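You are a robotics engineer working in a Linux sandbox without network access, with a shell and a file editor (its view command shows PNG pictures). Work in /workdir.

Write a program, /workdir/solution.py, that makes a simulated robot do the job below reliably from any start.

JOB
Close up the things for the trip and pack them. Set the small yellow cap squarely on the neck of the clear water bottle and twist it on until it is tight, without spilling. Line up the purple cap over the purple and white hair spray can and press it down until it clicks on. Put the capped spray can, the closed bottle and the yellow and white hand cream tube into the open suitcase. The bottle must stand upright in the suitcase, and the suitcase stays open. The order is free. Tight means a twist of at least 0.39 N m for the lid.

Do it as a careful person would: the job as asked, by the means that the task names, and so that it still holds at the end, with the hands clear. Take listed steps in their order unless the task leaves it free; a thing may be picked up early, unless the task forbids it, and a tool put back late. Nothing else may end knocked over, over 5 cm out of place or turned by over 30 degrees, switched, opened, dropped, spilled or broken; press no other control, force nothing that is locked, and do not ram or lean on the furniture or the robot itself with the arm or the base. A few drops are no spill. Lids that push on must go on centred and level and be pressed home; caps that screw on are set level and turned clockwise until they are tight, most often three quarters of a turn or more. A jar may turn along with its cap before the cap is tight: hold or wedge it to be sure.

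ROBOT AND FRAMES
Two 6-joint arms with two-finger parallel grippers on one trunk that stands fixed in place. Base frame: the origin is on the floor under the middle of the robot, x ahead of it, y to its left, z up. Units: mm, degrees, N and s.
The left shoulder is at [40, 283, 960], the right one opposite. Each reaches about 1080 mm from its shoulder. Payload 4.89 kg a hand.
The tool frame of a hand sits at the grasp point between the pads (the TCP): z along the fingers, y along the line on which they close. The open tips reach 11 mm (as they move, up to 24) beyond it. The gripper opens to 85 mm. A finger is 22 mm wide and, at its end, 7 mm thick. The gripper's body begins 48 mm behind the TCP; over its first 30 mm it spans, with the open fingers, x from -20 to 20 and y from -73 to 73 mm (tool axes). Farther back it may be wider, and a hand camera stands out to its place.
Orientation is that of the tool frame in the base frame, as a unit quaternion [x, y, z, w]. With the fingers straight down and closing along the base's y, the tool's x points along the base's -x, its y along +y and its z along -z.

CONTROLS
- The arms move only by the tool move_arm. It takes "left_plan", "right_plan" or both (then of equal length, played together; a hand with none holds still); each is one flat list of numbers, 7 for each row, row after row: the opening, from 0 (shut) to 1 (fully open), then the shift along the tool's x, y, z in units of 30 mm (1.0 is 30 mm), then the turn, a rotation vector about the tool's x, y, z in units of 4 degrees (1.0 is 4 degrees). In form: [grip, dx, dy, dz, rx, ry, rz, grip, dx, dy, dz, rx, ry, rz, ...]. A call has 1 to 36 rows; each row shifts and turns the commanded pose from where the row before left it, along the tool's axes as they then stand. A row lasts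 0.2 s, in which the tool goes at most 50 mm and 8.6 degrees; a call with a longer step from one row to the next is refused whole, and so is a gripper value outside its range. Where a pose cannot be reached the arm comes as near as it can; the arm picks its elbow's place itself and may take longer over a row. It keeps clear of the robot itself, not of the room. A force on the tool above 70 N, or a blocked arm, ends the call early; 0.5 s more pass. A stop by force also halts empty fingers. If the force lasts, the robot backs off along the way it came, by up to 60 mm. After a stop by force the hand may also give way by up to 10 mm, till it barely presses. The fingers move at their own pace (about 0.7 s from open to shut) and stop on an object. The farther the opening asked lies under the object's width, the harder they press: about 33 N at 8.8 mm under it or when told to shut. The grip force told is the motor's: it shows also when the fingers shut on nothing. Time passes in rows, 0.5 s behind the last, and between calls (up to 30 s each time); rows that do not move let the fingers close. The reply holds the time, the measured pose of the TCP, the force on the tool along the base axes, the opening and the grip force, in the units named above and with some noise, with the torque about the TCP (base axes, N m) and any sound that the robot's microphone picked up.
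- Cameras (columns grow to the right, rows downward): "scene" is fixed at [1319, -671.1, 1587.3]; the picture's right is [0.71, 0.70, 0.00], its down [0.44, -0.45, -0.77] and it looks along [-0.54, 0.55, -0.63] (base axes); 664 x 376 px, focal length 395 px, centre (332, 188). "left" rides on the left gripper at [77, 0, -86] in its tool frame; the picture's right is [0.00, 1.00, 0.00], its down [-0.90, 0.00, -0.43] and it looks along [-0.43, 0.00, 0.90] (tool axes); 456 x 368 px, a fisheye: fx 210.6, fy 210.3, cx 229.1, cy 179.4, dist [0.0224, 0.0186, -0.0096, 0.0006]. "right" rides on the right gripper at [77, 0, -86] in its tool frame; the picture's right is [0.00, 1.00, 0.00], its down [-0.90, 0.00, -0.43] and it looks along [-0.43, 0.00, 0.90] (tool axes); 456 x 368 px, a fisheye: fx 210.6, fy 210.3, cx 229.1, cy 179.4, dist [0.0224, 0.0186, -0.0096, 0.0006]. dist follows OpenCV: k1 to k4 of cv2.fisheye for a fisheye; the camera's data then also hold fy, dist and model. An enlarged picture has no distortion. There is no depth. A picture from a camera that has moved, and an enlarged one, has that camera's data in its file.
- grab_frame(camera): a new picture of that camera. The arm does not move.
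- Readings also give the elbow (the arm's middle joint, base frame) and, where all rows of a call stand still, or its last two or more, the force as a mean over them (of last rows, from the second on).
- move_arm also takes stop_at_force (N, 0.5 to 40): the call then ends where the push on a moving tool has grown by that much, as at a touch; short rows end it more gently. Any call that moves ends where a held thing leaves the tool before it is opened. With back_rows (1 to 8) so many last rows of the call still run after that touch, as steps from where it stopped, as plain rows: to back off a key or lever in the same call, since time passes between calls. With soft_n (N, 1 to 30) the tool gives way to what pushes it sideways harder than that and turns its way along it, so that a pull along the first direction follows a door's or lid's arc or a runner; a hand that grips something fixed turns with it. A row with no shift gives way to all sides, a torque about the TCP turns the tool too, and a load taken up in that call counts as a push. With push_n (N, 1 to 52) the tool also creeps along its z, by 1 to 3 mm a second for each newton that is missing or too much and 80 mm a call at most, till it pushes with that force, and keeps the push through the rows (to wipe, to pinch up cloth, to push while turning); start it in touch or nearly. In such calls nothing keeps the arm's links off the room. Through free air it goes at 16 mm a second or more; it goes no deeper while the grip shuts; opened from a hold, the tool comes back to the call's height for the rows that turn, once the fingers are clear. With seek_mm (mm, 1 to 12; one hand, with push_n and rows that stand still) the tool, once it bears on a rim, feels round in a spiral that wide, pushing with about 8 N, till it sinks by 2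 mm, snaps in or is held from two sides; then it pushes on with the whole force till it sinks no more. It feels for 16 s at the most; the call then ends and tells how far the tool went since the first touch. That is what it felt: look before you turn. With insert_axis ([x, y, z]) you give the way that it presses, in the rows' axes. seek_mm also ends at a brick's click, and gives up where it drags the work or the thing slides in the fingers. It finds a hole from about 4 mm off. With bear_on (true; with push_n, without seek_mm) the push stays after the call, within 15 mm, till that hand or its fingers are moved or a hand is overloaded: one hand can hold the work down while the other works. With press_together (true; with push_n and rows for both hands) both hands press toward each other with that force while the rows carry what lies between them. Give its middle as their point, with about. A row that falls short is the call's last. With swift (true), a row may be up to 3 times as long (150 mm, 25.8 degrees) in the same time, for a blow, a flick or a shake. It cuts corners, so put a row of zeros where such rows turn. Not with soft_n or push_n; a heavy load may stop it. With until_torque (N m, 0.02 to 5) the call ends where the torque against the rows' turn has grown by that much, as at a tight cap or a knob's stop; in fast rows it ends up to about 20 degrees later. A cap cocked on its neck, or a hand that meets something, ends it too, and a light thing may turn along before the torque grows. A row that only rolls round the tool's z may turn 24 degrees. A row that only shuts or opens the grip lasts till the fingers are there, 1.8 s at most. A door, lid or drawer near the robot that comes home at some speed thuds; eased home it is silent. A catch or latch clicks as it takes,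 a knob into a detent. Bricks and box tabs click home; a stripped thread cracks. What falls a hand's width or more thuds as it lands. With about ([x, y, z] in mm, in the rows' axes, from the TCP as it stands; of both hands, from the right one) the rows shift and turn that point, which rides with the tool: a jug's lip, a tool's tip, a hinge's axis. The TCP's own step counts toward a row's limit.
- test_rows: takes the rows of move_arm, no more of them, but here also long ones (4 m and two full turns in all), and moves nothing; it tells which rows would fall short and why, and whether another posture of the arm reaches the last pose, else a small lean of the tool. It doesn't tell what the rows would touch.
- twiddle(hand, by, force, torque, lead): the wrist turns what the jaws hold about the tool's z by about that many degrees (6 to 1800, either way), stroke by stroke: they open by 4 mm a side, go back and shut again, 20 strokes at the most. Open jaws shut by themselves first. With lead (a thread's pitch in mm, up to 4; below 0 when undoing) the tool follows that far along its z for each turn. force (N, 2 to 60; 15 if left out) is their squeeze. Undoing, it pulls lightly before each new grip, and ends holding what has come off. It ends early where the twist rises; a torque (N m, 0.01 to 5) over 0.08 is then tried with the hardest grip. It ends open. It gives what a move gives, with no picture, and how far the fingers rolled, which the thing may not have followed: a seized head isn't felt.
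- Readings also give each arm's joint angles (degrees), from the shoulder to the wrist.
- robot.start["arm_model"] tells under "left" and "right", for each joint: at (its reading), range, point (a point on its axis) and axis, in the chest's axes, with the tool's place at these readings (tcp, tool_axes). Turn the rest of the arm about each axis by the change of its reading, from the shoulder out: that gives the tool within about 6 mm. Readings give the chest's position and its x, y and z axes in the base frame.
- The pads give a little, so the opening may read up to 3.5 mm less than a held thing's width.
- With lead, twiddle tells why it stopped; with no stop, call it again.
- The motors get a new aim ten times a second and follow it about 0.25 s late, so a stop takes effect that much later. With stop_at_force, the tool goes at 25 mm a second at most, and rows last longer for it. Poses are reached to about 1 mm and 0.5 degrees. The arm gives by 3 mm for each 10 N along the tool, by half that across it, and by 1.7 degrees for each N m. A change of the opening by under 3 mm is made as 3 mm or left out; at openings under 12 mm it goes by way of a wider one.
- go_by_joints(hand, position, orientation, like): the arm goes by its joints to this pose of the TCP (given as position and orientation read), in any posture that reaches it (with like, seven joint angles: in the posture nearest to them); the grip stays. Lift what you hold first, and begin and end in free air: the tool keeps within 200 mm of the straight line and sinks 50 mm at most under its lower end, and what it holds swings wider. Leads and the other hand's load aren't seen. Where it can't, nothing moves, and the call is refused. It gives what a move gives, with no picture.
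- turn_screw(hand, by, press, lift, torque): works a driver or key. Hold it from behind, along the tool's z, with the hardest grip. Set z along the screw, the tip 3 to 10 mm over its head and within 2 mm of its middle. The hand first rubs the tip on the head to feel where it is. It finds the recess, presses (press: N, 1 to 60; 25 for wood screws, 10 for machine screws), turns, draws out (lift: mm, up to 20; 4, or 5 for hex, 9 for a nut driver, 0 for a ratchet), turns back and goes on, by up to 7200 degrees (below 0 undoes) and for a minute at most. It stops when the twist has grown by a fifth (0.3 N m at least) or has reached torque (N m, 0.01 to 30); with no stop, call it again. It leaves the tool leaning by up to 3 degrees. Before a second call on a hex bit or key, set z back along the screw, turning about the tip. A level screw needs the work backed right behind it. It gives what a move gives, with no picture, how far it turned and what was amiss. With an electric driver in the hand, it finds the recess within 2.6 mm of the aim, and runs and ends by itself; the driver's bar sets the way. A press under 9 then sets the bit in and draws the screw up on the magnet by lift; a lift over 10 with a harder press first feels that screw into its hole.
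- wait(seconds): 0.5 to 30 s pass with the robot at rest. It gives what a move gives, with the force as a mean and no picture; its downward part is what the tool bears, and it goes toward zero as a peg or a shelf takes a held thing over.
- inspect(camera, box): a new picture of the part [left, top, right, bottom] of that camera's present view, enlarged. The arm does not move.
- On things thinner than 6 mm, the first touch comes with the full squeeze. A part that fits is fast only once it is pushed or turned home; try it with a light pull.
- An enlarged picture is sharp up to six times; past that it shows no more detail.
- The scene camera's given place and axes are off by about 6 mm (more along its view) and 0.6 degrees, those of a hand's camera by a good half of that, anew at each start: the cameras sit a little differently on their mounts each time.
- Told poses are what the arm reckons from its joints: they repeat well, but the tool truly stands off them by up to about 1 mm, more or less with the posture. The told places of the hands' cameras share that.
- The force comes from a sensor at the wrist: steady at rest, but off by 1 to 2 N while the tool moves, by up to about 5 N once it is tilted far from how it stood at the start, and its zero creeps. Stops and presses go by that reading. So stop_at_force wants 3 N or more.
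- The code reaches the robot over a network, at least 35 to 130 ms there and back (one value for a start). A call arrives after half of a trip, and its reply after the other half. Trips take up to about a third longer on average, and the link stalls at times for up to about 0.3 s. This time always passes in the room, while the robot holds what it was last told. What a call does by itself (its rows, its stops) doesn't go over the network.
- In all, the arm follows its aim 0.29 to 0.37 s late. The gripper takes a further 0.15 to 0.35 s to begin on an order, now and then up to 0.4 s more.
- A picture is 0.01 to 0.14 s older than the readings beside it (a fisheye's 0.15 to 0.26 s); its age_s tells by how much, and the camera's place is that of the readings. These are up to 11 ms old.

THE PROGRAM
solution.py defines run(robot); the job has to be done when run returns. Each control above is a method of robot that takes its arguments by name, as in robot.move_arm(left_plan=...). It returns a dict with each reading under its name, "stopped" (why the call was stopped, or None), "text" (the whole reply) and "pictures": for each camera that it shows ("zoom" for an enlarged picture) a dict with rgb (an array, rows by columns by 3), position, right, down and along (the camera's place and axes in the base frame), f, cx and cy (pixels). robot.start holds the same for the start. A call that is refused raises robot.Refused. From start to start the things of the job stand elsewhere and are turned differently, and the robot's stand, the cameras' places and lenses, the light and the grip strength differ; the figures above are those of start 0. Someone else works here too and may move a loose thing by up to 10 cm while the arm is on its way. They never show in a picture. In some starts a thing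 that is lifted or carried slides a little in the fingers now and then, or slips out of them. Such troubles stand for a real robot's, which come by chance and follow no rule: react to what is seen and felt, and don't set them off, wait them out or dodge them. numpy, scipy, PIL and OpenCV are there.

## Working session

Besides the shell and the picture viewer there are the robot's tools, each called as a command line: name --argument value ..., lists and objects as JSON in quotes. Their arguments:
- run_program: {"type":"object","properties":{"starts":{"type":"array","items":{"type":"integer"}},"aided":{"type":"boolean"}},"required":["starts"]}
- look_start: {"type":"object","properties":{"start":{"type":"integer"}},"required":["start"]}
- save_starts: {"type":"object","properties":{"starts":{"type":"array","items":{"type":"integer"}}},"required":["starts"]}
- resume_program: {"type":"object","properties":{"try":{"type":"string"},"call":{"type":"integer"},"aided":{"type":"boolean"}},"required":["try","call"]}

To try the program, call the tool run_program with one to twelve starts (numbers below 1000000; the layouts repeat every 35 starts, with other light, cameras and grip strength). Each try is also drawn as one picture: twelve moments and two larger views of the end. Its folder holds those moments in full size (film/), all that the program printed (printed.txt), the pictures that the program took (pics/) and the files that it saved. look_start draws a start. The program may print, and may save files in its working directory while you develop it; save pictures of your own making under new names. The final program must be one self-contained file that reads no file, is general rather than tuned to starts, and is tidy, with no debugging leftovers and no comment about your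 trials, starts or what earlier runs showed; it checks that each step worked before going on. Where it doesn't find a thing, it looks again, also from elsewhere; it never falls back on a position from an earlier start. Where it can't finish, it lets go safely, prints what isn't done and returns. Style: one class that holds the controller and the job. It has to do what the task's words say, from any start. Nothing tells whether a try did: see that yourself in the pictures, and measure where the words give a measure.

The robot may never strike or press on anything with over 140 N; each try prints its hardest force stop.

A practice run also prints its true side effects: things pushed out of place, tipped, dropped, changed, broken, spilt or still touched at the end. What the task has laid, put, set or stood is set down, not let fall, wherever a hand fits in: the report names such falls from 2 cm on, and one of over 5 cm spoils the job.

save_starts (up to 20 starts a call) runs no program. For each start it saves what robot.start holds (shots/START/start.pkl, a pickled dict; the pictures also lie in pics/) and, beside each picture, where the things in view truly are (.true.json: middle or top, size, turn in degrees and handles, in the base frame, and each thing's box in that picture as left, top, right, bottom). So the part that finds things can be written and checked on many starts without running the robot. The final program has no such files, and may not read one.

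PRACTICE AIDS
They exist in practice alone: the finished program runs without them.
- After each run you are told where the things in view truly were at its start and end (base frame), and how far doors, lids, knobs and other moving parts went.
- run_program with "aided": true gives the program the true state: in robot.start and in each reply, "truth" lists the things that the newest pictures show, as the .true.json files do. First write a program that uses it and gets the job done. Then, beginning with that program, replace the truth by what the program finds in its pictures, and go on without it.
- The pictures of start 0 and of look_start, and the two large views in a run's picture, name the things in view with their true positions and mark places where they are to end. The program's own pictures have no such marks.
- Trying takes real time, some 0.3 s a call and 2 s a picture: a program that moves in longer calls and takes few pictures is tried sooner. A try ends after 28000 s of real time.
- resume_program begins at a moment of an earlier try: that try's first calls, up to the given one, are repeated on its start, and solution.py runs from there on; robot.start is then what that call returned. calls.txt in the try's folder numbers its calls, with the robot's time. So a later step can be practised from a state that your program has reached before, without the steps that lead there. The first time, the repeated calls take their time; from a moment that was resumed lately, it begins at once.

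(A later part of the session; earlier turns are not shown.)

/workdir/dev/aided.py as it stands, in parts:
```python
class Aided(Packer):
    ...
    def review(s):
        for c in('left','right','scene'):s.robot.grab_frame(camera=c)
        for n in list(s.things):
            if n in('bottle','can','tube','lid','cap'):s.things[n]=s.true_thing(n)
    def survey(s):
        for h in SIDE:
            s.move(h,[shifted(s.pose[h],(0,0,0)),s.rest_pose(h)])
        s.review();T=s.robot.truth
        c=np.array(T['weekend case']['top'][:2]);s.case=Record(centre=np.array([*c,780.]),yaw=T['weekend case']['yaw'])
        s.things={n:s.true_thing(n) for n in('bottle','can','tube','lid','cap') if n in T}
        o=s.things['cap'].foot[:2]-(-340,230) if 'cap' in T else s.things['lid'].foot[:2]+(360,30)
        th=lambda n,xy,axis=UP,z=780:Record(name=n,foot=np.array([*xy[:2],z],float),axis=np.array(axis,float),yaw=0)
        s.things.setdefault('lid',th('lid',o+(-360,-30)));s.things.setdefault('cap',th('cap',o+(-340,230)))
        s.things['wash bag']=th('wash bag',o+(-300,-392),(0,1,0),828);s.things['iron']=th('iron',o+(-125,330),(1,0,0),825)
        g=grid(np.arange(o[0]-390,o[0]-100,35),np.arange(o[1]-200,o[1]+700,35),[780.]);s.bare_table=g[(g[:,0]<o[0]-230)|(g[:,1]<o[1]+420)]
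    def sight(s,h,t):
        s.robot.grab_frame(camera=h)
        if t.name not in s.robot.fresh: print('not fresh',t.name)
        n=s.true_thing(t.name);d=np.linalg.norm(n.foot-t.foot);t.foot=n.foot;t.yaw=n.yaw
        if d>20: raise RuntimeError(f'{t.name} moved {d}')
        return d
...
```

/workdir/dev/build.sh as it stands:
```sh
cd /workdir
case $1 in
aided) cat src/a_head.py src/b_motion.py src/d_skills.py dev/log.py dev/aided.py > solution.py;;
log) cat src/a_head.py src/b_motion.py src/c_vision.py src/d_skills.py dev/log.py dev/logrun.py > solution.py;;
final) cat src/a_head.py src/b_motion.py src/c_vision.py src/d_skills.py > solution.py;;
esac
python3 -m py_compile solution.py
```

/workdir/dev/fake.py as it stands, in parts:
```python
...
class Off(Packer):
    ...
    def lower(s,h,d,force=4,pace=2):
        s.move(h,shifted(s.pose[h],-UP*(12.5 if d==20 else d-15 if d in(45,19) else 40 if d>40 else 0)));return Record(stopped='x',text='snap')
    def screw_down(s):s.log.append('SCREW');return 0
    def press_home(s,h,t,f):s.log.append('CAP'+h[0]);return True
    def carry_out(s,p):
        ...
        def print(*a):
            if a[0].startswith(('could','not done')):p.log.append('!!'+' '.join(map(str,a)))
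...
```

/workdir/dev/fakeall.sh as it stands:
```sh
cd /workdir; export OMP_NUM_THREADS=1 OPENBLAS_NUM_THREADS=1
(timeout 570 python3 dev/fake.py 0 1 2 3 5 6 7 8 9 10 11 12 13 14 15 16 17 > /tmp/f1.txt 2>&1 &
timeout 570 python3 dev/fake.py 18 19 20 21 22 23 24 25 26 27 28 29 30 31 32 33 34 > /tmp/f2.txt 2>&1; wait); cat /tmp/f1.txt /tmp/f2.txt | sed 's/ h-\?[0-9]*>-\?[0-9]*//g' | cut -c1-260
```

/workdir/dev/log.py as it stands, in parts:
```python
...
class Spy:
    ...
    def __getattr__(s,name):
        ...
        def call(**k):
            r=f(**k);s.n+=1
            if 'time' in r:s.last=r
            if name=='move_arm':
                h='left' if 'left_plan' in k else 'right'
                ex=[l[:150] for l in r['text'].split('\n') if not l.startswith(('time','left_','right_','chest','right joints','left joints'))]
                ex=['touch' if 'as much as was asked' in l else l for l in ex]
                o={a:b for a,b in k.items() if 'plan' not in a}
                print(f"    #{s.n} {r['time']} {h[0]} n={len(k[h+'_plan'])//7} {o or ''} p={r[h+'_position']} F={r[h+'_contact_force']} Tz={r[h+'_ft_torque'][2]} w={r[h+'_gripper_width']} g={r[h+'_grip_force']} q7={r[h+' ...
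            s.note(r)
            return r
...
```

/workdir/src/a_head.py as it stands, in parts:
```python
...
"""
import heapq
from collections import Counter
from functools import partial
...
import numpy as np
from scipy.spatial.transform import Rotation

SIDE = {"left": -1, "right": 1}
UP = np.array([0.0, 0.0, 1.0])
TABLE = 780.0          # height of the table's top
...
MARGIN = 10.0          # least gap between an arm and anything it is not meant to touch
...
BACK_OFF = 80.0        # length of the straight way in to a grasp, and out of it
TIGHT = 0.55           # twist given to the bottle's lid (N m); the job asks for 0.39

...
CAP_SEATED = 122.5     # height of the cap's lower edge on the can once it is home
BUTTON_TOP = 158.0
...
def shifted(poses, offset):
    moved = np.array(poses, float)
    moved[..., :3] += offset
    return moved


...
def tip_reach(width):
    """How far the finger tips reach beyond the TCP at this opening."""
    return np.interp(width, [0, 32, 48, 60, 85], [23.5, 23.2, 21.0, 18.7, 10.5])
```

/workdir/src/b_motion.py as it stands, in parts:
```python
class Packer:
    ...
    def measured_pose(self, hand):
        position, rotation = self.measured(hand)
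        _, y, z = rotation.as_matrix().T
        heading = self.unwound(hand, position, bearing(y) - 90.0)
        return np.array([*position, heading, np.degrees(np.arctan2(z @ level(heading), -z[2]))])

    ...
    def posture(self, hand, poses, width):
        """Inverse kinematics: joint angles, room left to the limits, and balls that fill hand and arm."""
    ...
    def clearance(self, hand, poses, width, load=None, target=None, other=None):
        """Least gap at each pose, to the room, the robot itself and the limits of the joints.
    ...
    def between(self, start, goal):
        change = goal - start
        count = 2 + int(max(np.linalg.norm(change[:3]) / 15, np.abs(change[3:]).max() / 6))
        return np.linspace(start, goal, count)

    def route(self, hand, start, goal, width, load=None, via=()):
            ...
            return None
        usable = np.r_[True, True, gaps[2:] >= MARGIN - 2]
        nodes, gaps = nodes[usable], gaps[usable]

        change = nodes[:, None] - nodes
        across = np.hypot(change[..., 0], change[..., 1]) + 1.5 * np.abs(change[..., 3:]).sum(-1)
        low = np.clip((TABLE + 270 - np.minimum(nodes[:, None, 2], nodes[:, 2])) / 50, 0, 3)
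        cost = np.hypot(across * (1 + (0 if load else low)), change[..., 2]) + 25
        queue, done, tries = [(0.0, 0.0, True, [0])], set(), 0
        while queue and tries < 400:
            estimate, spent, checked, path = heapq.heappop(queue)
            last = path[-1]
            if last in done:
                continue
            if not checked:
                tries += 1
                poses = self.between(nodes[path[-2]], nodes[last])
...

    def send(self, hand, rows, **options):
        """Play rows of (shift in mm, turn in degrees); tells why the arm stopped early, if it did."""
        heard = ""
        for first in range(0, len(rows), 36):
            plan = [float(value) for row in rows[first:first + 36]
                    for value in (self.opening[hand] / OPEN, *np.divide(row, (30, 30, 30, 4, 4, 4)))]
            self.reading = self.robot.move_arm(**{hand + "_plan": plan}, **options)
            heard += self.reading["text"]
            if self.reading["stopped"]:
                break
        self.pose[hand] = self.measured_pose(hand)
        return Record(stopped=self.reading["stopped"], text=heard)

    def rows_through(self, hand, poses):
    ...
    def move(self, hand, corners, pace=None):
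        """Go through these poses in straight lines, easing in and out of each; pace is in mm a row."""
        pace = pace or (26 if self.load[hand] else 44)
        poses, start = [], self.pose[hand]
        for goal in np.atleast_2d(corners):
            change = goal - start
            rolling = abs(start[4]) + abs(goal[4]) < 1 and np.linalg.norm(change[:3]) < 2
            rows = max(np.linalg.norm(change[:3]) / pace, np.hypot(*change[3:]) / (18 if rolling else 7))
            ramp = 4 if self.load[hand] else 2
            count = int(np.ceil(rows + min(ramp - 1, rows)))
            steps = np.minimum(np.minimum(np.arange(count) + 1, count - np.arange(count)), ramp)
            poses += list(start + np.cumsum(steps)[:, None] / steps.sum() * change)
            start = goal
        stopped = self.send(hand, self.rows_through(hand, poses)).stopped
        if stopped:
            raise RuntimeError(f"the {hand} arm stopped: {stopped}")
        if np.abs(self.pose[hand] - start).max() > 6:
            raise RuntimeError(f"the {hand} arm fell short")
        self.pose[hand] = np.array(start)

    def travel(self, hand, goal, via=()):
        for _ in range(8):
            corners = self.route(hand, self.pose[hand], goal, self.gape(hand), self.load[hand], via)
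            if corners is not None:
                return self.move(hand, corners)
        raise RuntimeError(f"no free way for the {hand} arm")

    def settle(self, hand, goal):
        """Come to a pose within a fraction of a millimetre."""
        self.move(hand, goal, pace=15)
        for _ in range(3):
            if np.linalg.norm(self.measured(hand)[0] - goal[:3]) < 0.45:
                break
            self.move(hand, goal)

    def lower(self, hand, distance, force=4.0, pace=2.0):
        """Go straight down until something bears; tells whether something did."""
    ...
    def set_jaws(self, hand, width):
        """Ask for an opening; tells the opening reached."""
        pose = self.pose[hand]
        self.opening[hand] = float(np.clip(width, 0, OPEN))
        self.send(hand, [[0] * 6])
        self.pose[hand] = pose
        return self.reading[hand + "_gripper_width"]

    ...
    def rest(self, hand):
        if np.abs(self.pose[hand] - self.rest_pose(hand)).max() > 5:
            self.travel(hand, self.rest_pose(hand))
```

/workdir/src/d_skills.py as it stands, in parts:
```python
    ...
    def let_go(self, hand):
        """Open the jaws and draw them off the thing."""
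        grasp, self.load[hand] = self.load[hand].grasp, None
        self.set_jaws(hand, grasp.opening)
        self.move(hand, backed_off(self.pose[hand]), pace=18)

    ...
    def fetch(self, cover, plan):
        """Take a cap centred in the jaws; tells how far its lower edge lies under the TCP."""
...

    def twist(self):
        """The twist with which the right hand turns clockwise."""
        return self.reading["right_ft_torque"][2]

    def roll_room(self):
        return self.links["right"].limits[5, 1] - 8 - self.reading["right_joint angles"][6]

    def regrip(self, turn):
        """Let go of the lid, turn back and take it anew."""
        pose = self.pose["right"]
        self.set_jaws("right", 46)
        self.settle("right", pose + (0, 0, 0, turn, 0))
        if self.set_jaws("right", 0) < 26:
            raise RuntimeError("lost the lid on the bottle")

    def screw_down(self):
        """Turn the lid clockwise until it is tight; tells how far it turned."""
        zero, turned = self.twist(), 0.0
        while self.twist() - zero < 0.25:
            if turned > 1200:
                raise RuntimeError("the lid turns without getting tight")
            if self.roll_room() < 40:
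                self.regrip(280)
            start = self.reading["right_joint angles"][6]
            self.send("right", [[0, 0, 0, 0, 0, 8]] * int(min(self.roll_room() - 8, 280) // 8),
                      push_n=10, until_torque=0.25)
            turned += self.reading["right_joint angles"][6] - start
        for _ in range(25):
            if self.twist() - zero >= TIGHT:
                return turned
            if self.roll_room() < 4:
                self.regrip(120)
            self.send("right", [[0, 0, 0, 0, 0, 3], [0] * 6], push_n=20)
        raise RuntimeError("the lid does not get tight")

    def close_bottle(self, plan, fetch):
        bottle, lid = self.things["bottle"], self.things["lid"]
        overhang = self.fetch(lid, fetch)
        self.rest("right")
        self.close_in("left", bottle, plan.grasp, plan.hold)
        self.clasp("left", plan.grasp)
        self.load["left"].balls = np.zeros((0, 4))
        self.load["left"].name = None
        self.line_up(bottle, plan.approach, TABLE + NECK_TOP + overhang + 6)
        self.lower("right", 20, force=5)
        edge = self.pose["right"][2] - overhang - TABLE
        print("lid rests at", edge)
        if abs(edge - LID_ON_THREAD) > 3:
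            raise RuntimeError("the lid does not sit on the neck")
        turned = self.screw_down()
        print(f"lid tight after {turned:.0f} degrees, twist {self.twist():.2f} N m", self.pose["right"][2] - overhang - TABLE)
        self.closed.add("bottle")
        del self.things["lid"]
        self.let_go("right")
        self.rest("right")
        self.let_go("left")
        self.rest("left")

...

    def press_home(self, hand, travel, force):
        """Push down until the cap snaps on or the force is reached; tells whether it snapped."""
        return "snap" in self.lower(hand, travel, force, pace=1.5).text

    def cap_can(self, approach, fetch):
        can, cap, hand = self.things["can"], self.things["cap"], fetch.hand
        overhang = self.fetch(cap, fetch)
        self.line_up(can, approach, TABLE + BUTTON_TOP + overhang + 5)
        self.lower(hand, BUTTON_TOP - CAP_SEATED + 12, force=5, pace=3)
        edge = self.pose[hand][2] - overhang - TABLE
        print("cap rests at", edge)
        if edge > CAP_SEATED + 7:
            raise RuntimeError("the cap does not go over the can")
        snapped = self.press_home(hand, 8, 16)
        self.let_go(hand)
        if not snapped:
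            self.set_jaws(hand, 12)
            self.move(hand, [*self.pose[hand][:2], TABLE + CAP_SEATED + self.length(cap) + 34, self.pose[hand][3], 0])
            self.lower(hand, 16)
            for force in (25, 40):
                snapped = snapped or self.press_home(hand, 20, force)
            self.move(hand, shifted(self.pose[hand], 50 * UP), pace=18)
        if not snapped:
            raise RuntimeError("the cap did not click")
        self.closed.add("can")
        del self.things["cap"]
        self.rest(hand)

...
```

```bash
cd /workdir; cut -c1-220 runs/011_start1/printed.txt | head -75; ls runs/011_start1 runs/011_start0/film
```

```text
    #1 2.1 l n=7  p=[489.7, 400.0, 1199.8] F=[1.4, -1.4, 0.2] Tz=0.01 w=85.1 g=0.1 q7=-47.1 
    #2 4.2 r n=7  p=[489.7, -400.4, 1200.2] F=[1.0, -0.3, 0.1] Tz=0.04 w=85.1 g=0.1 q7=-46.9 
next: pack the tube
    #6 7.4 l n=1  p=[489.9, 399.9, 1199.8] F=[1.6, -1.5, -0.1] Tz=-0.02 w=56.4 g=0.0 q7=-46.9 
    #7 13.4 l n=25  p=[797.7, 395.4, 953.9] F=[1.1, -0.4, 2.2] Tz=-0.15 w=56.4 g=0.1 q7=-154.6 
    #9 15.8 l n=8  p=[761.0, 347.3, 902.7] F=[1.2, 0.0, 2.2] Tz=-0.14 w=56.4 g=0.1 q7=-152.3 
    #10 17.6 l n=1  p=[761.4, 347.4, 902.7] F=[1.1, 0.1, 2.0] Tz=-0.11 w=16.3 g=33.8 q7=-152.3 
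    #11 19.7 l n=7  p=[761.2, 346.1, 932.2] F=[1.1, -0.3, 0.6] Tz=-0.17 w=16.3 g=33.9 q7=-152.2 
      TRUTH tube [756.0, 339.0, 880.0] yaw -134.0 tilt 0
    #13 27.9 l n=32  p=[963.4, -93.8, 939.9] F=[1.7, -1.8, -1.8] Tz=0.02 w=16.3 g=33.6 q7=-1.5 
      TRUTH tube [970.0, -97.0, 887.0] yaw -32.0 tilt 0
    #15 32.4 l n=23 {'stop_at_force': 4.0} p=[962.5, -92.9, 909.5] F=[2.3, -1.9, 0.0] Tz=0.04 w=16.3 g=33.3 q7=-1.5 ['touch']
      TRUTH tube [969.0, -96.0, 856.0] yaw -32.0 tilt 1
    #16 33.9 l n=1  p=[962.5, -92.9, 909.5] F=[1.7, -1.7, -0.3] Tz=0.01 w=56.4 g=0.1 q7=-1.5 
    #17 35.9 l n=6  p=[906.3, -67.9, 960.6] F=[1.8, -1.7, -1.3] Tz=0.02 w=56.4 g=0.1 q7=-1.6 
    #19 41.7 l n=20  p=[491.8, 401.0, 1200.7] F=[1.0, -1.2, -0.3] Tz=-0.01 w=56.4 g=0.0 q7=-46.7 
next: press the cap on the can
    #23 44.2 l n=1  p=[491.3, 400.3, 1200.4] F=[1.4, -1.5, 0.0] Tz=0.01 w=78.5 g=0.0 q7=-46.6 
could not press the cap on the can: no free way for the left arm
next: press the cap on the can
    #27 53.5 l n=1  p=[491.2, 400.2, 1200.4] F=[1.4, -1.3, -0.2] Tz=0.01 w=78.5 g=0.0 q7=-46.6 
could not press the cap on the can: no free way for the left arm
next: press the cap on the can
    #31 62.7 l n=1  p=[491.2, 400.2, 1200.4] F=[1.4, -1.4, -0.2] Tz=0.02 w=78.5 g=0.0 q7=-46.6 
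could not press the cap on the can: no free way for the left arm
next: press the cap on the can
    #35 70.8 l n=1  p=[491.2, 400.2, 1200.5] F=[1.4, -1.3, -0.1] Tz=0.0 w=78.5 g=0.1 q7=-46.6 
could not press the cap on the can: no free way for the left arm
next: press the cap on the can
    #39 80.0 l n=1  p=[491.2, 400.2, 1200.5] F=[1.4, -1.3, -0.2] Tz=0.0 w=78.5 g=0.1 q7=-46.6 
    #40 91.5 l n=27  p=[708.0, -20.2, 902.3] F=[-0.3, -0.4, 1.1] Tz=0.01 w=78.5 g=0.0 q7=-167.8 
could not press the cap on the can: row 1 steps farther than a row can; nothing moved
    #42 99.3 l n=33  p=[490.2, 401.4, 1198.1] F=[0.9, -0.8, -0.1] Tz=0.0 w=78.5 g=0.0 q7=-47.0 
next: press the cap on the can
    #46 100.6 l n=1  p=[490.0, 401.2, 1198.4] F=[0.9, -1.1, -0.2] Tz=0.01 w=78.5 g=0.0 q7=-47.0 
could not press the cap on the can: no free way for the left arm
next: press the cap on the can
    #50 109.2 l n=1  p=[490.0, 401.2, 1198.4] F=[0.7, -0.9, -0.2] Tz=-0.01 w=78.5 g=0.0 q7=-47.0 
    #51 122.6 l n=28  p=[708.7, -21.6, 903.8] F=[0.2, -0.1, 0.1] Tz=0.01 w=78.5 g=0.0 q7=-167.8 
could not press the cap on the can: row 1 steps farther than a row can; nothing moved
    #53 129.3 l n=27  p=[489.9, 399.9, 1200.3] F=[1.4, -1.1, -0.5] Tz=-0.01 w=78.5 g=0.1 q7=-46.8 
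next: press the cap on the can
    #57 130.7 l n=1  p=[490.1, 399.7, 1200.3] F=[1.4, -1.4, -0.6] Tz=0.0 w=78.5 g=0.0 q7=-46.8 
    #58 144.2 l n=28  p=[711.2, -20.2, 904.7] F=[-0.4, 0.0, 0.6] Tz=-0.02 w=78.5 g=0.0 q7=-167.8 
could not press the cap on the can: row 1 steps farther than a row can; nothing moved
    #60 151.5 l n=30  p=[490.6, 399.5, 1201.3] F=[0.8, -1.0, -0.9] Tz=-0.01 w=78.5 g=0.1 q7=-46.4 
next: press the cap on the can
    #64 152.8 l n=1  p=[490.7, 399.2, 1201.2] F=[0.7, -1.1, -0.7] Tz=0.01 w=78.5 g=0.0 q7=-46.4 
could not press the cap on the can: no free way for the left arm
next: press the cap on the can
    #68 162.5 l n=1  p=[490.7, 399.2, 1201.3] F=[0.8, -1.0, -0.9] Tz=-0.02 w=78.5 g=0.1 q7=-46.4 
could not press the cap on the can: no free way for the left arm
next: press the cap on the can
    #72 171.2 l n=1  p=[490.7, 399.2, 1201.3] F=[0.6, -1.1, -0.8] Tz=0.0 w=78.5 g=0.0 q7=-46.4 
    #73 178.4 l n=28  p=[710.8, -19.2, 902.2] F=[0.0, -0.3, 0.4] Tz=0.0 w=78.5 g=0.0 q7=-167.8 
    #75 181.4 l n=11  p=[710.0, -20.2, 903.1] F=[-0.5, 0.1, 1.0] Tz=0.0 w=78.5 g=0.1 q7=12.6 
    #77 182.7 l n=2  p=[709.6, -19.7, 867.9] F=[0.2, 0.0, 0.9] Tz=0.0 w=78.5 g=0.0 q7=11.9 
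    #79 184.3 l n=4  p=[710.5, -20.3, 823.4] F=[-0.4, -0.1, 0.8] Tz=0.01 w=78.5 g=0.0 q7=12.5 
    #80 186.7 l n=1  p=[710.6, -20.4, 823.9] F=[0.3, -0.7, 2.5] Tz=0.01 w=44.5 g=33.6 q7=12.5 
    #81 188.8 l n=7  p=[709.8, -20.3, 867.2] F=[-0.1, 0.3, -0.2] Tz=0.0 w=44.5 g=33.0 q7=12.5 
      TRUTH cap [709.0, -21.0, 845.0] yaw 0.0 tilt 0
    #83 194.2 l n=22  p=[693.2, 245.1, 1029.9] F=[0.5, 0.0, 0.3] Tz=0.0 w=44.5 g=33.7 q7=-100.3 
      TRUTH cap [692.0, 244.0, 1007.0] yaw -92.0 tilt 0
    #86 197.7 l n=13  p=[692.4, 244.1, 1030.6] F=[-0.2, -0.3, 0.3] Tz=0.0 w=44.5 g=33.0 q7=79.9 
    #88 199.8 l n=6  p=[691.4, 243.6, 986.9] F=[0.0, -0.2, 0.4] Tz=0.03 w=44.5 g=33.3 q7=80.0 
      TRUTH cap [691.0, 243.0, 964.0] yaw 88.0 tilt 0
    #90 203.7 l n=16 {'stop_at_force': 5} p=[690.8, 244.2, 947.6] F=[-0.7, -0.2, 1.8] Tz=0.01 w=47.1 g=34.1 q7=79.9 ['touch']
      TRUTH cap [690.0, 244.0, 925.0] yaw 88.0 tilt 0
cap rests at 123.70000000000005
    #91 205.6 l n=6 {'stop_at_force': 16} p=[690.7, 244.3, 947.3] F=[-3.5, 0.1, 16.3] Tz=0.01 w=47.1 g=33.1 q7=79.9 
    #92 208.0 l n=1  p=[690.9, 244.3, 947.6] F=[-0.1, -0.2, 0.6] Tz=0.01 w=78.1 g=0.1 q7=79.9 
    #93 209.9 l n=6  p=[691.7, 243.6, 1019.6] F=[0.1, 0.0, 0.0] Tz=0.0 w=78.5 g=0.0 q7=80.0 
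could not press the cap on the can: the left arm fell short
    #94 214.3 l n=18  p=[490.6, 399.6, 1200.8] F=[0.6, -1.1, -0.4] Tz=0.01 w=78.5 g=0.1 q7=-46.1 
not done: press the cap on the can
runs/011_start0/film:
00_0s.png
01_13s.png
02_36s.png
03_49s.png
04_57s.png
05_78s.png
06_92s.png
07_117s.png
08_130s.png
09_150s.png
10_175s.png
11_175s.png

runs/011_start1:
calls.txt
film
film.png
pics
printed.txt
solution.py
```

```bash
cd /workdir
python3 - <<'EOF'
s=open('src/b_motion.py').read()
a=s.index("        queue, done, tries =");b=s.index("    def send(self")
s=s[:a]+'''        tight = np.maximum(30 - gaps, 0)
        cost += 6.0 * (tight[:, None] + tight)
        checked, found = set(), None
        for _ in range(250):
            lengths, following = dijkstra(cost, indices=1, return_predecessors=True)
            if not np.isfinite(lengths[0]):
                break
            path = [0]
            while path[-1] != 1:
                path.append(following[path[-1]])
            for a, b in zip(path, path[1:]):
                if (a, b) not in checked:
                    checked |= {(a, b), (b, a)}
                    poses = self.between(nodes[a], nodes[b])
                    along = self.clearance(hand, poses, width, load)
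                    jump = np.abs(np.diff(self.posture(hand, poses, width)[0], axis=0)).max()
                    free = along.min() >= min(MARGIN, gaps[a] - 2, gaps[b] - 2) and jump < 40
                    cost[a, b] = cost[b, a] = cost[a, b] + (3 * np.maximum(30 - along, 0).sum() if free else np.inf)
            length = cost[path[:-1], path[1:]].sum()
            if length < (found[0] if found else np.inf):
                found = length, nodes[path[1:]]
            if found and found[0] < 1.15 * lengths[0]:
                break
        return found[1] if found else None

'''+s[b:]
s=s.replace('''        self.pose[hand] = self.measured_pose(hand)
        return Record(stopped''','''        for moved in (SIDE if self.reading["stopped"] else [hand]):
            self.pose[moved] = self.measured_pose(moved)
        return Record(stopped''')
s=s.replace('''            steps = np.minimum(np.minimum(np.arange(count) + 1, count - np.arange(count)), ramp)
''','''            steps = np.minimum(np.minimum(np.arange(count) + 1, count - np.arange(count)), ramp)
            if rolling and abs(change[3]) > 8:
                start, change = np.r_[goal[:3], start[3], goal[4]], change * (0, 0, 0, 1, 0)
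                poses.append(start)
''')
s=s.replace('''        if np.abs(self.pose[hand] - start).max() > 6:
''','''        if np.abs(self.pose[hand] - start).max() > 3:
            self.send(hand, self.rows_through(hand, np.linspace(self.pose[hand], start, 4)[1:]), stop_at_force=15)
        if np.abs(self.pose[hand] - start).max() > 4:
''')
open('src/b_motion.py','w').write(s)
s=open('src/a_head.py').read()
s=s.replace("import heapq\n","").replace("from scipy.spatial.transform","from scipy.sparse.csgraph import dijkstra\nfrom scipy.spatial.transform")
s=s.replace("TIGHT = 0.55 ","TIGHT = 0.52 ")
open('src/a_head.py','w').write(s)

s=open('src/d_skills.py').read()
a=s.index("    def twist(self):");b=s.index("    def roll_room")
s=s[:a]+'''    def twist(self):
        """The twist with which the right hand turns clockwise."""
        return -self.reading["right_ft_torque"][2]

'''+s[b:]
a=s.index("    def screw_down(self):");b=s.index("    def close_bottle")
s=s[:a]+'''    def screw_down(self, sweep):
        """Turn the lid clockwise until it is tight; tells how far it turned and the twist reached."""
        zero, turned, first = self.twist(), 0.0, self.pose["right"][3]
        while self.twist() - zero < 0.2:
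            if turned > 1000:
                raise RuntimeError("the lid turns without getting tight")
            if first - self.pose["right"][3] > sweep - 45:
                self.regrip(first)
            heading = self.pose["right"][3]
            rows = [[0, 0, 0, 0, 0, 8]] * int((sweep - 20 - (first - heading)) // 8)
            stopped = self.send("right", rows, push_n=10, until_torque=0.25).stopped
            turned += heading - self.pose["right"][3]
            if stopped and ("torque" not in stopped or heading - self.pose["right"][3] < 1):
                raise RuntimeError(f"the right arm stopped: {stopped}")
        for _ in range(6):
            if self.twist() - zero >= TIGHT:
                return turned, self.twist() - zero
            self.send("right", [[0, 0, 0, 0, 0, 2.5], [0] * 6, [0] * 6])
        raise RuntimeError("the lid does not get tight")

'''+s[b:]
a=s.index("    def roll_room");b=s.index("    def screw_down")
s=s[:a]+'''    def regrip(self, heading):
        """Let go of the lid, turn back to this heading and take it anew."""
        pose = self.pose["right"].copy()
        pose[3:] = heading, 0.0
        self.set_jaws("right", 46)
        self.settle("right", pose)
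        if self.set_jaws("right", 0) < 26:
            raise RuntimeError("lost the lid on the bottle")

'''+s[b:]
s=s.replace('''        turned = self.screw_down()
        print(f"lid tight after {turned:.0f} degrees, twist {self.twist():.2f} N m", self.pose["right"][2] - overhang - TABLE)''','''        turned, twist = self.screw_down(plan.approach.sweep)
        print(f"lid tight after {turned:.0f} degrees, twist {twist:.2f} N m", self.pose["right"][2] - overhang - TABLE)''')
s=s.replace('''        overhang = self.fetch(lid, fetch)
        self.rest("right")
''','''        overhang = self.fetch(lid, fetch)
        self.travel("right", shifted(plan.approach.opposite, 40 * UP))
''')
a=s.index("    def press_home(");b=s.index("    def cap_can(")
s=s[:a]+'''    def press_home(self, hand):
        """Press on the cap with the finger tips, ever harder, until it snaps on; tells whether it did."""
        self.set_jaws(hand, 14)
        top = TABLE + CAP_SEATED + self.length(self.things["cap"]) + tip_reach(14)
        self.move(hand, [*self.pose[hand][:2], top + 10, self.pose[hand][3], 0], pace=16)
        heard = self.lower(hand, 16).text
        for force in (20, 32, 48):
            if "snap" not in heard:
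                heard += self.send(hand, [[0] * 6] * 6, push_n=force).text
        self.move(hand, shifted(self.pose[hand], 60 * UP), pace=18)
        return "snap" in heard

'''+s[b:]
a=s.index("        self.lower(hand, BUTTON_TOP - CAP_SEATED");b=s.index("        self.closed.add(\"can\")")
s=s[:a]+'''        heard = self.lower(hand, BUTTON_TOP - CAP_SEATED + 12, force=5, pace=3).text
        edge = self.pose[hand][2] - overhang - TABLE
        print("cap rests at", edge)
        if edge > CAP_SEATED + 7:
            raise RuntimeError("the cap does not go over the can")
        self.let_go(hand)
        if "snap" not in heard and not self.press_home(hand):
            raise RuntimeError("the cap did not click")
'''+s[b:]
open('src/d_skills.py','w').write(s)
s=open('dev/fake.py').read()
s=s.replace("def screw_down(s):s.log.append('SCREW');return 0","def screw_down(s,w):s.log.append(f'SCREW{w}');return 0,0").replace("def press_home(s,h,t,f)","def press_home(s,h)").replace("text='snap'","text=''")
open('dev/fake.py','w').write(s)
s=open('dev/aided.py').read()
s=s.replace("if n in('bottle','can','tube','lid','cap'):s.things[n]","if n in('bottle','can','tube','lid','cap') and n in s.robot.truth:s.things[n]")
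s=s.replace("o=s.things['cap'].foot[:2]-(-340,230) if 'cap' in T else s.things['lid'].foot[:2]+(360,30)","o={(1038,-189):(1050,-200),(1035,-261):(1050,-250),(1024,-178):(1000,-200),(995,-280):(1050,-250)}.get(tuple(int(v) for v in c),c)+np.zeros(2)")
s=s.replace("        if t.name not in s.robot.fresh: print('not fresh',t.name)\n","        if t.name not in s.robot.fresh:\n            print('not fresh',t.name);return 0\n")
open('dev/aided.py','w').write(s)
s=open('dev/log.py').read()
s=s.replace("ex=['touch' if 'as much as was asked' in l else l for l in ex]","ex=['touch' if 'as much as was asked' in l else l.replace('; the commanded pose is now the measured one','') for l in ex]")
open('dev/log.py','w').write(s)
EOF
bash dev/fakeall.sh | cut -c1-200
```

```text
0 cpu5 sim172 CAPl | can:r143/50@1011,-250 | SCREW320 | bottle:r208/50@1043,-399 | tube:l116/50@739,420 | tube:r116/60@1012,-100
1 cpu3 sim169 tube:l116/50@963,-93 | CAPl | can:r108/55@993,-258 | lid:r12/25@688,-313 | SCREW320 | bottle:r208/50@1043,-399
2 cpu3 sim169 tube:r116/50@1070,-242 | CAPl | can:r143/50@961,-279 | lid:l12/25@654,-221 | SCREW320 | bottle:r208/50@1043,-349
3 cpu7 sim188 SCREW320 | bottle:r208/50@1043,-399 | tube:l116/50@739,420 | tube:r116/60@1012,-100 | can:l98/55@842,112 | CAPl | can:r143/50@1011,-250
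5 cpu8 sim190 tube:r116/50@1012,-162 | bottle:l92/62@811,-189 | CAPl | can:r143/50@1011,-278 | lid:l12/25@704,-221 | SCREW320 | bottle:r208/60@1067,-349
6 cpu3 sim170 tube:r116/50@1070,-215 | CAPl | can:r108/55@993,-258 | bottle:l92/62@761,-202 | SCREW320 | bottle:r208/50@1043,-399
7 cpu3 sim151 tube:r116/50@1002,-121 | CAPl | can:r143/50@949,-196 | SCREW320 | bottle:r208/50@1016,-339
8 cpu11 sim194 CAPl | can:r143/50@1011,-292 | tube:l116/50@738,387 | tube:r116/50@985,-365 | lid:l12/25@704,-271 | SCREW320 | bottle:r208/50@1068,-399
9 cpu4 sim185 tube:r116/50@1012,-327 | can:l98/55@842,147 | CAPl | can:r143/40@1013,-215 | lid:r12/25@739,-314 | SCREW320 | bottle:r208/50@1068,-399
10 cpu4 sim153 tube:r116/25@966,-174 | CAPl | can:r108/55@993,-258 | SCREW320 | bottle:r208/50@1043,-399
11 cpu4 sim167 tube:r116/50@971,-142 | can:l98/55@777,112 | CAPl | can:r108/55@970,-258 | SCREW320 | bottle:r208/50@1044,-399
12 cpu3 sim171 tube:r116/50@996,-168 | CAPl | can:r143/50@943,-246 | lid:l12/25@604,-221 | SCREW320 | bottle:r208/50@1044,-349
13 cpu3 sim167 tube:r116/50@1070,-215 | CAPl | can:r108/55@993,-258 | lid:r12/25@689,-314 | SCREW320 | bottle:r208/50@1043,-399
14 cpu5 sim168 tube:l116/40@937,-46 | CAPl | can:r108/55@993,-208 | bottle:l92/62@761,-153 | SCREW320 | bottle:r208/50@1043,-349
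15 cpu4 sim152 tube:r116/50@1021,-101 | CAPl | can:r108/55@996,-257 | SCREW320 | bottle:r208/50@1044,-399
16 cpu2 sim150 tube:r116/50@1021,-101 | CAPl | can:r108/55@996,-257 | SCREW320 | bottle:r208/50@1044,-399
17 cpu3 sim173 tube:r116/50@1033,-228 | cap:l30/30@733,-25 | CAPl | can:r108/55@1027,-306 | SCREW320 | bottle:r208/50@1043,-411
18 cpu4 sim154 tube:r116/50@965,-110 | CAPl | can:r108/55@1020,-185 | SCREW320 | bottle:r208/50@997,-328
19 cpu3 sim166 tube:r116/50@1070,-226 | SCREW320 | bottle:r208/50@968,-447 | can:l98/55@827,97 | CAPl | can:r143/50@961,-300
20 cpu4 sim173 tube:r116/50@971,-154 | CAPl | can:r108/55@970,-308 | bottle:l92/62@676,-217 | SCREW320 | bottle:r208/50@918,-447
21 cpu4 sim172 tube:r116/50@1021,-101 | CAPl | can:r108/55@996,-257 | lid:r12/25@638,-313 | SCREW320 | bottle:r208/50@1044,-399
22 cpu3 sim150 tube:r116/50@1021,-101 | CAPl | can:r108/55@996,-257 | SCREW320 | bottle:r208/50@1044,-399
23 cpu3 sim151 CAPl | can:r108/55@996,-207 | tube:r116/50@944,-54 | SCREW320 | bottle:r208/50@1044,-349
24 cpu4 sim167 tube:l116/50@963,-93 | SCREW320 | bottle:r208/50@1043,-399 | can:l98/55@827,77 | CAPl | can:r108/55@993,-219
25 cpu4 sim178 tube:r116/50@1012,-278 | CAPl | can:r143/-50@1013,-361 | lid:l12/25@704,-221 | SCREW320 | bottle:r208/50@1018,-164
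26 cpu4 sim150 tube:l116/40@937,-94 | CAPl | can:r108/55@993,-258 | SCREW320 | bottle:r208/50@1043,-399
27 cpu5 sim175 CAPl | can:r143/50@1011,-329 | tube:r116/40@987,-404 | lid:l12/25@704,-271 | SCREW320 | bottle:r208/50@1018,-214
28 cpu3 sim151 tube:r116/50@962,-212 | SCREW320 | bottle:r208/50@1043,-399 | CAPl | can:r143/50@961,-328
29 cpu4 sim167 tube:r116/40@963,-251 | CAPl | can:r143/50@1070,-328 | bottle:l92/62@761,-202 | SCREW320 | bottle:r208/50@993,-399
30 cpu4 sim169 tube:r116/50@1070,-242 | CAPl | can:r143/50@961,-279 | lid:l12/25@654,-221 | SCREW320 | bottle:r208/50@1043,-349
31 cpu5 sim184 tube:l116/50@963,-43 | can:l98/55@827,92 | CAPl | can:r108/55@993,-208 | lid:r12/25@688,-263 | SCREW320 | bottle:r208/50@1043,-349
32 cpu3 sim164 tube:r116/50@995,-52 | CAPl | can:r108/55@996,-207 | bottle:l92/62@676,-83 | SCREW320 | bottle:r208/50@1044,-349
33 cpu5 sim184 tube:l116/40@938,-93 | cap:l30/30@690,-31 | CAPl | can:r108/55@993,-258 | bottle:l92/62@761,-28 | SCREW320 | bottle:r208/50@1043,-399
34 cpu4 sim186 tube:r116/50@1012,-123 | can:l98/55@842,127 | CAPl | can:r143/50@1011,-239 | bottle:l92/62@776,-13 | SCREW320 | bottle:r208/50@1043,-349
```

```bash
cd /workdir; bash dev/build.sh aided; cat > dev/sum.sh <<'EOF'
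# usage: sum.sh RUN  -> short summary of each start of a run
cd /workdir
for d in runs/$1_start*; do echo "=== $d"; grep -v "^    #\|^      TRUTH" $d/printed.txt | cut -c1-170; grep -h "heard\|stopped in" $d/printed.txt | grep -v "torque grew" | sed 's/p=\[.*q7=[-0-9.]*//' | cut -c1-170; done
EOF
```

```text
(no output)
```

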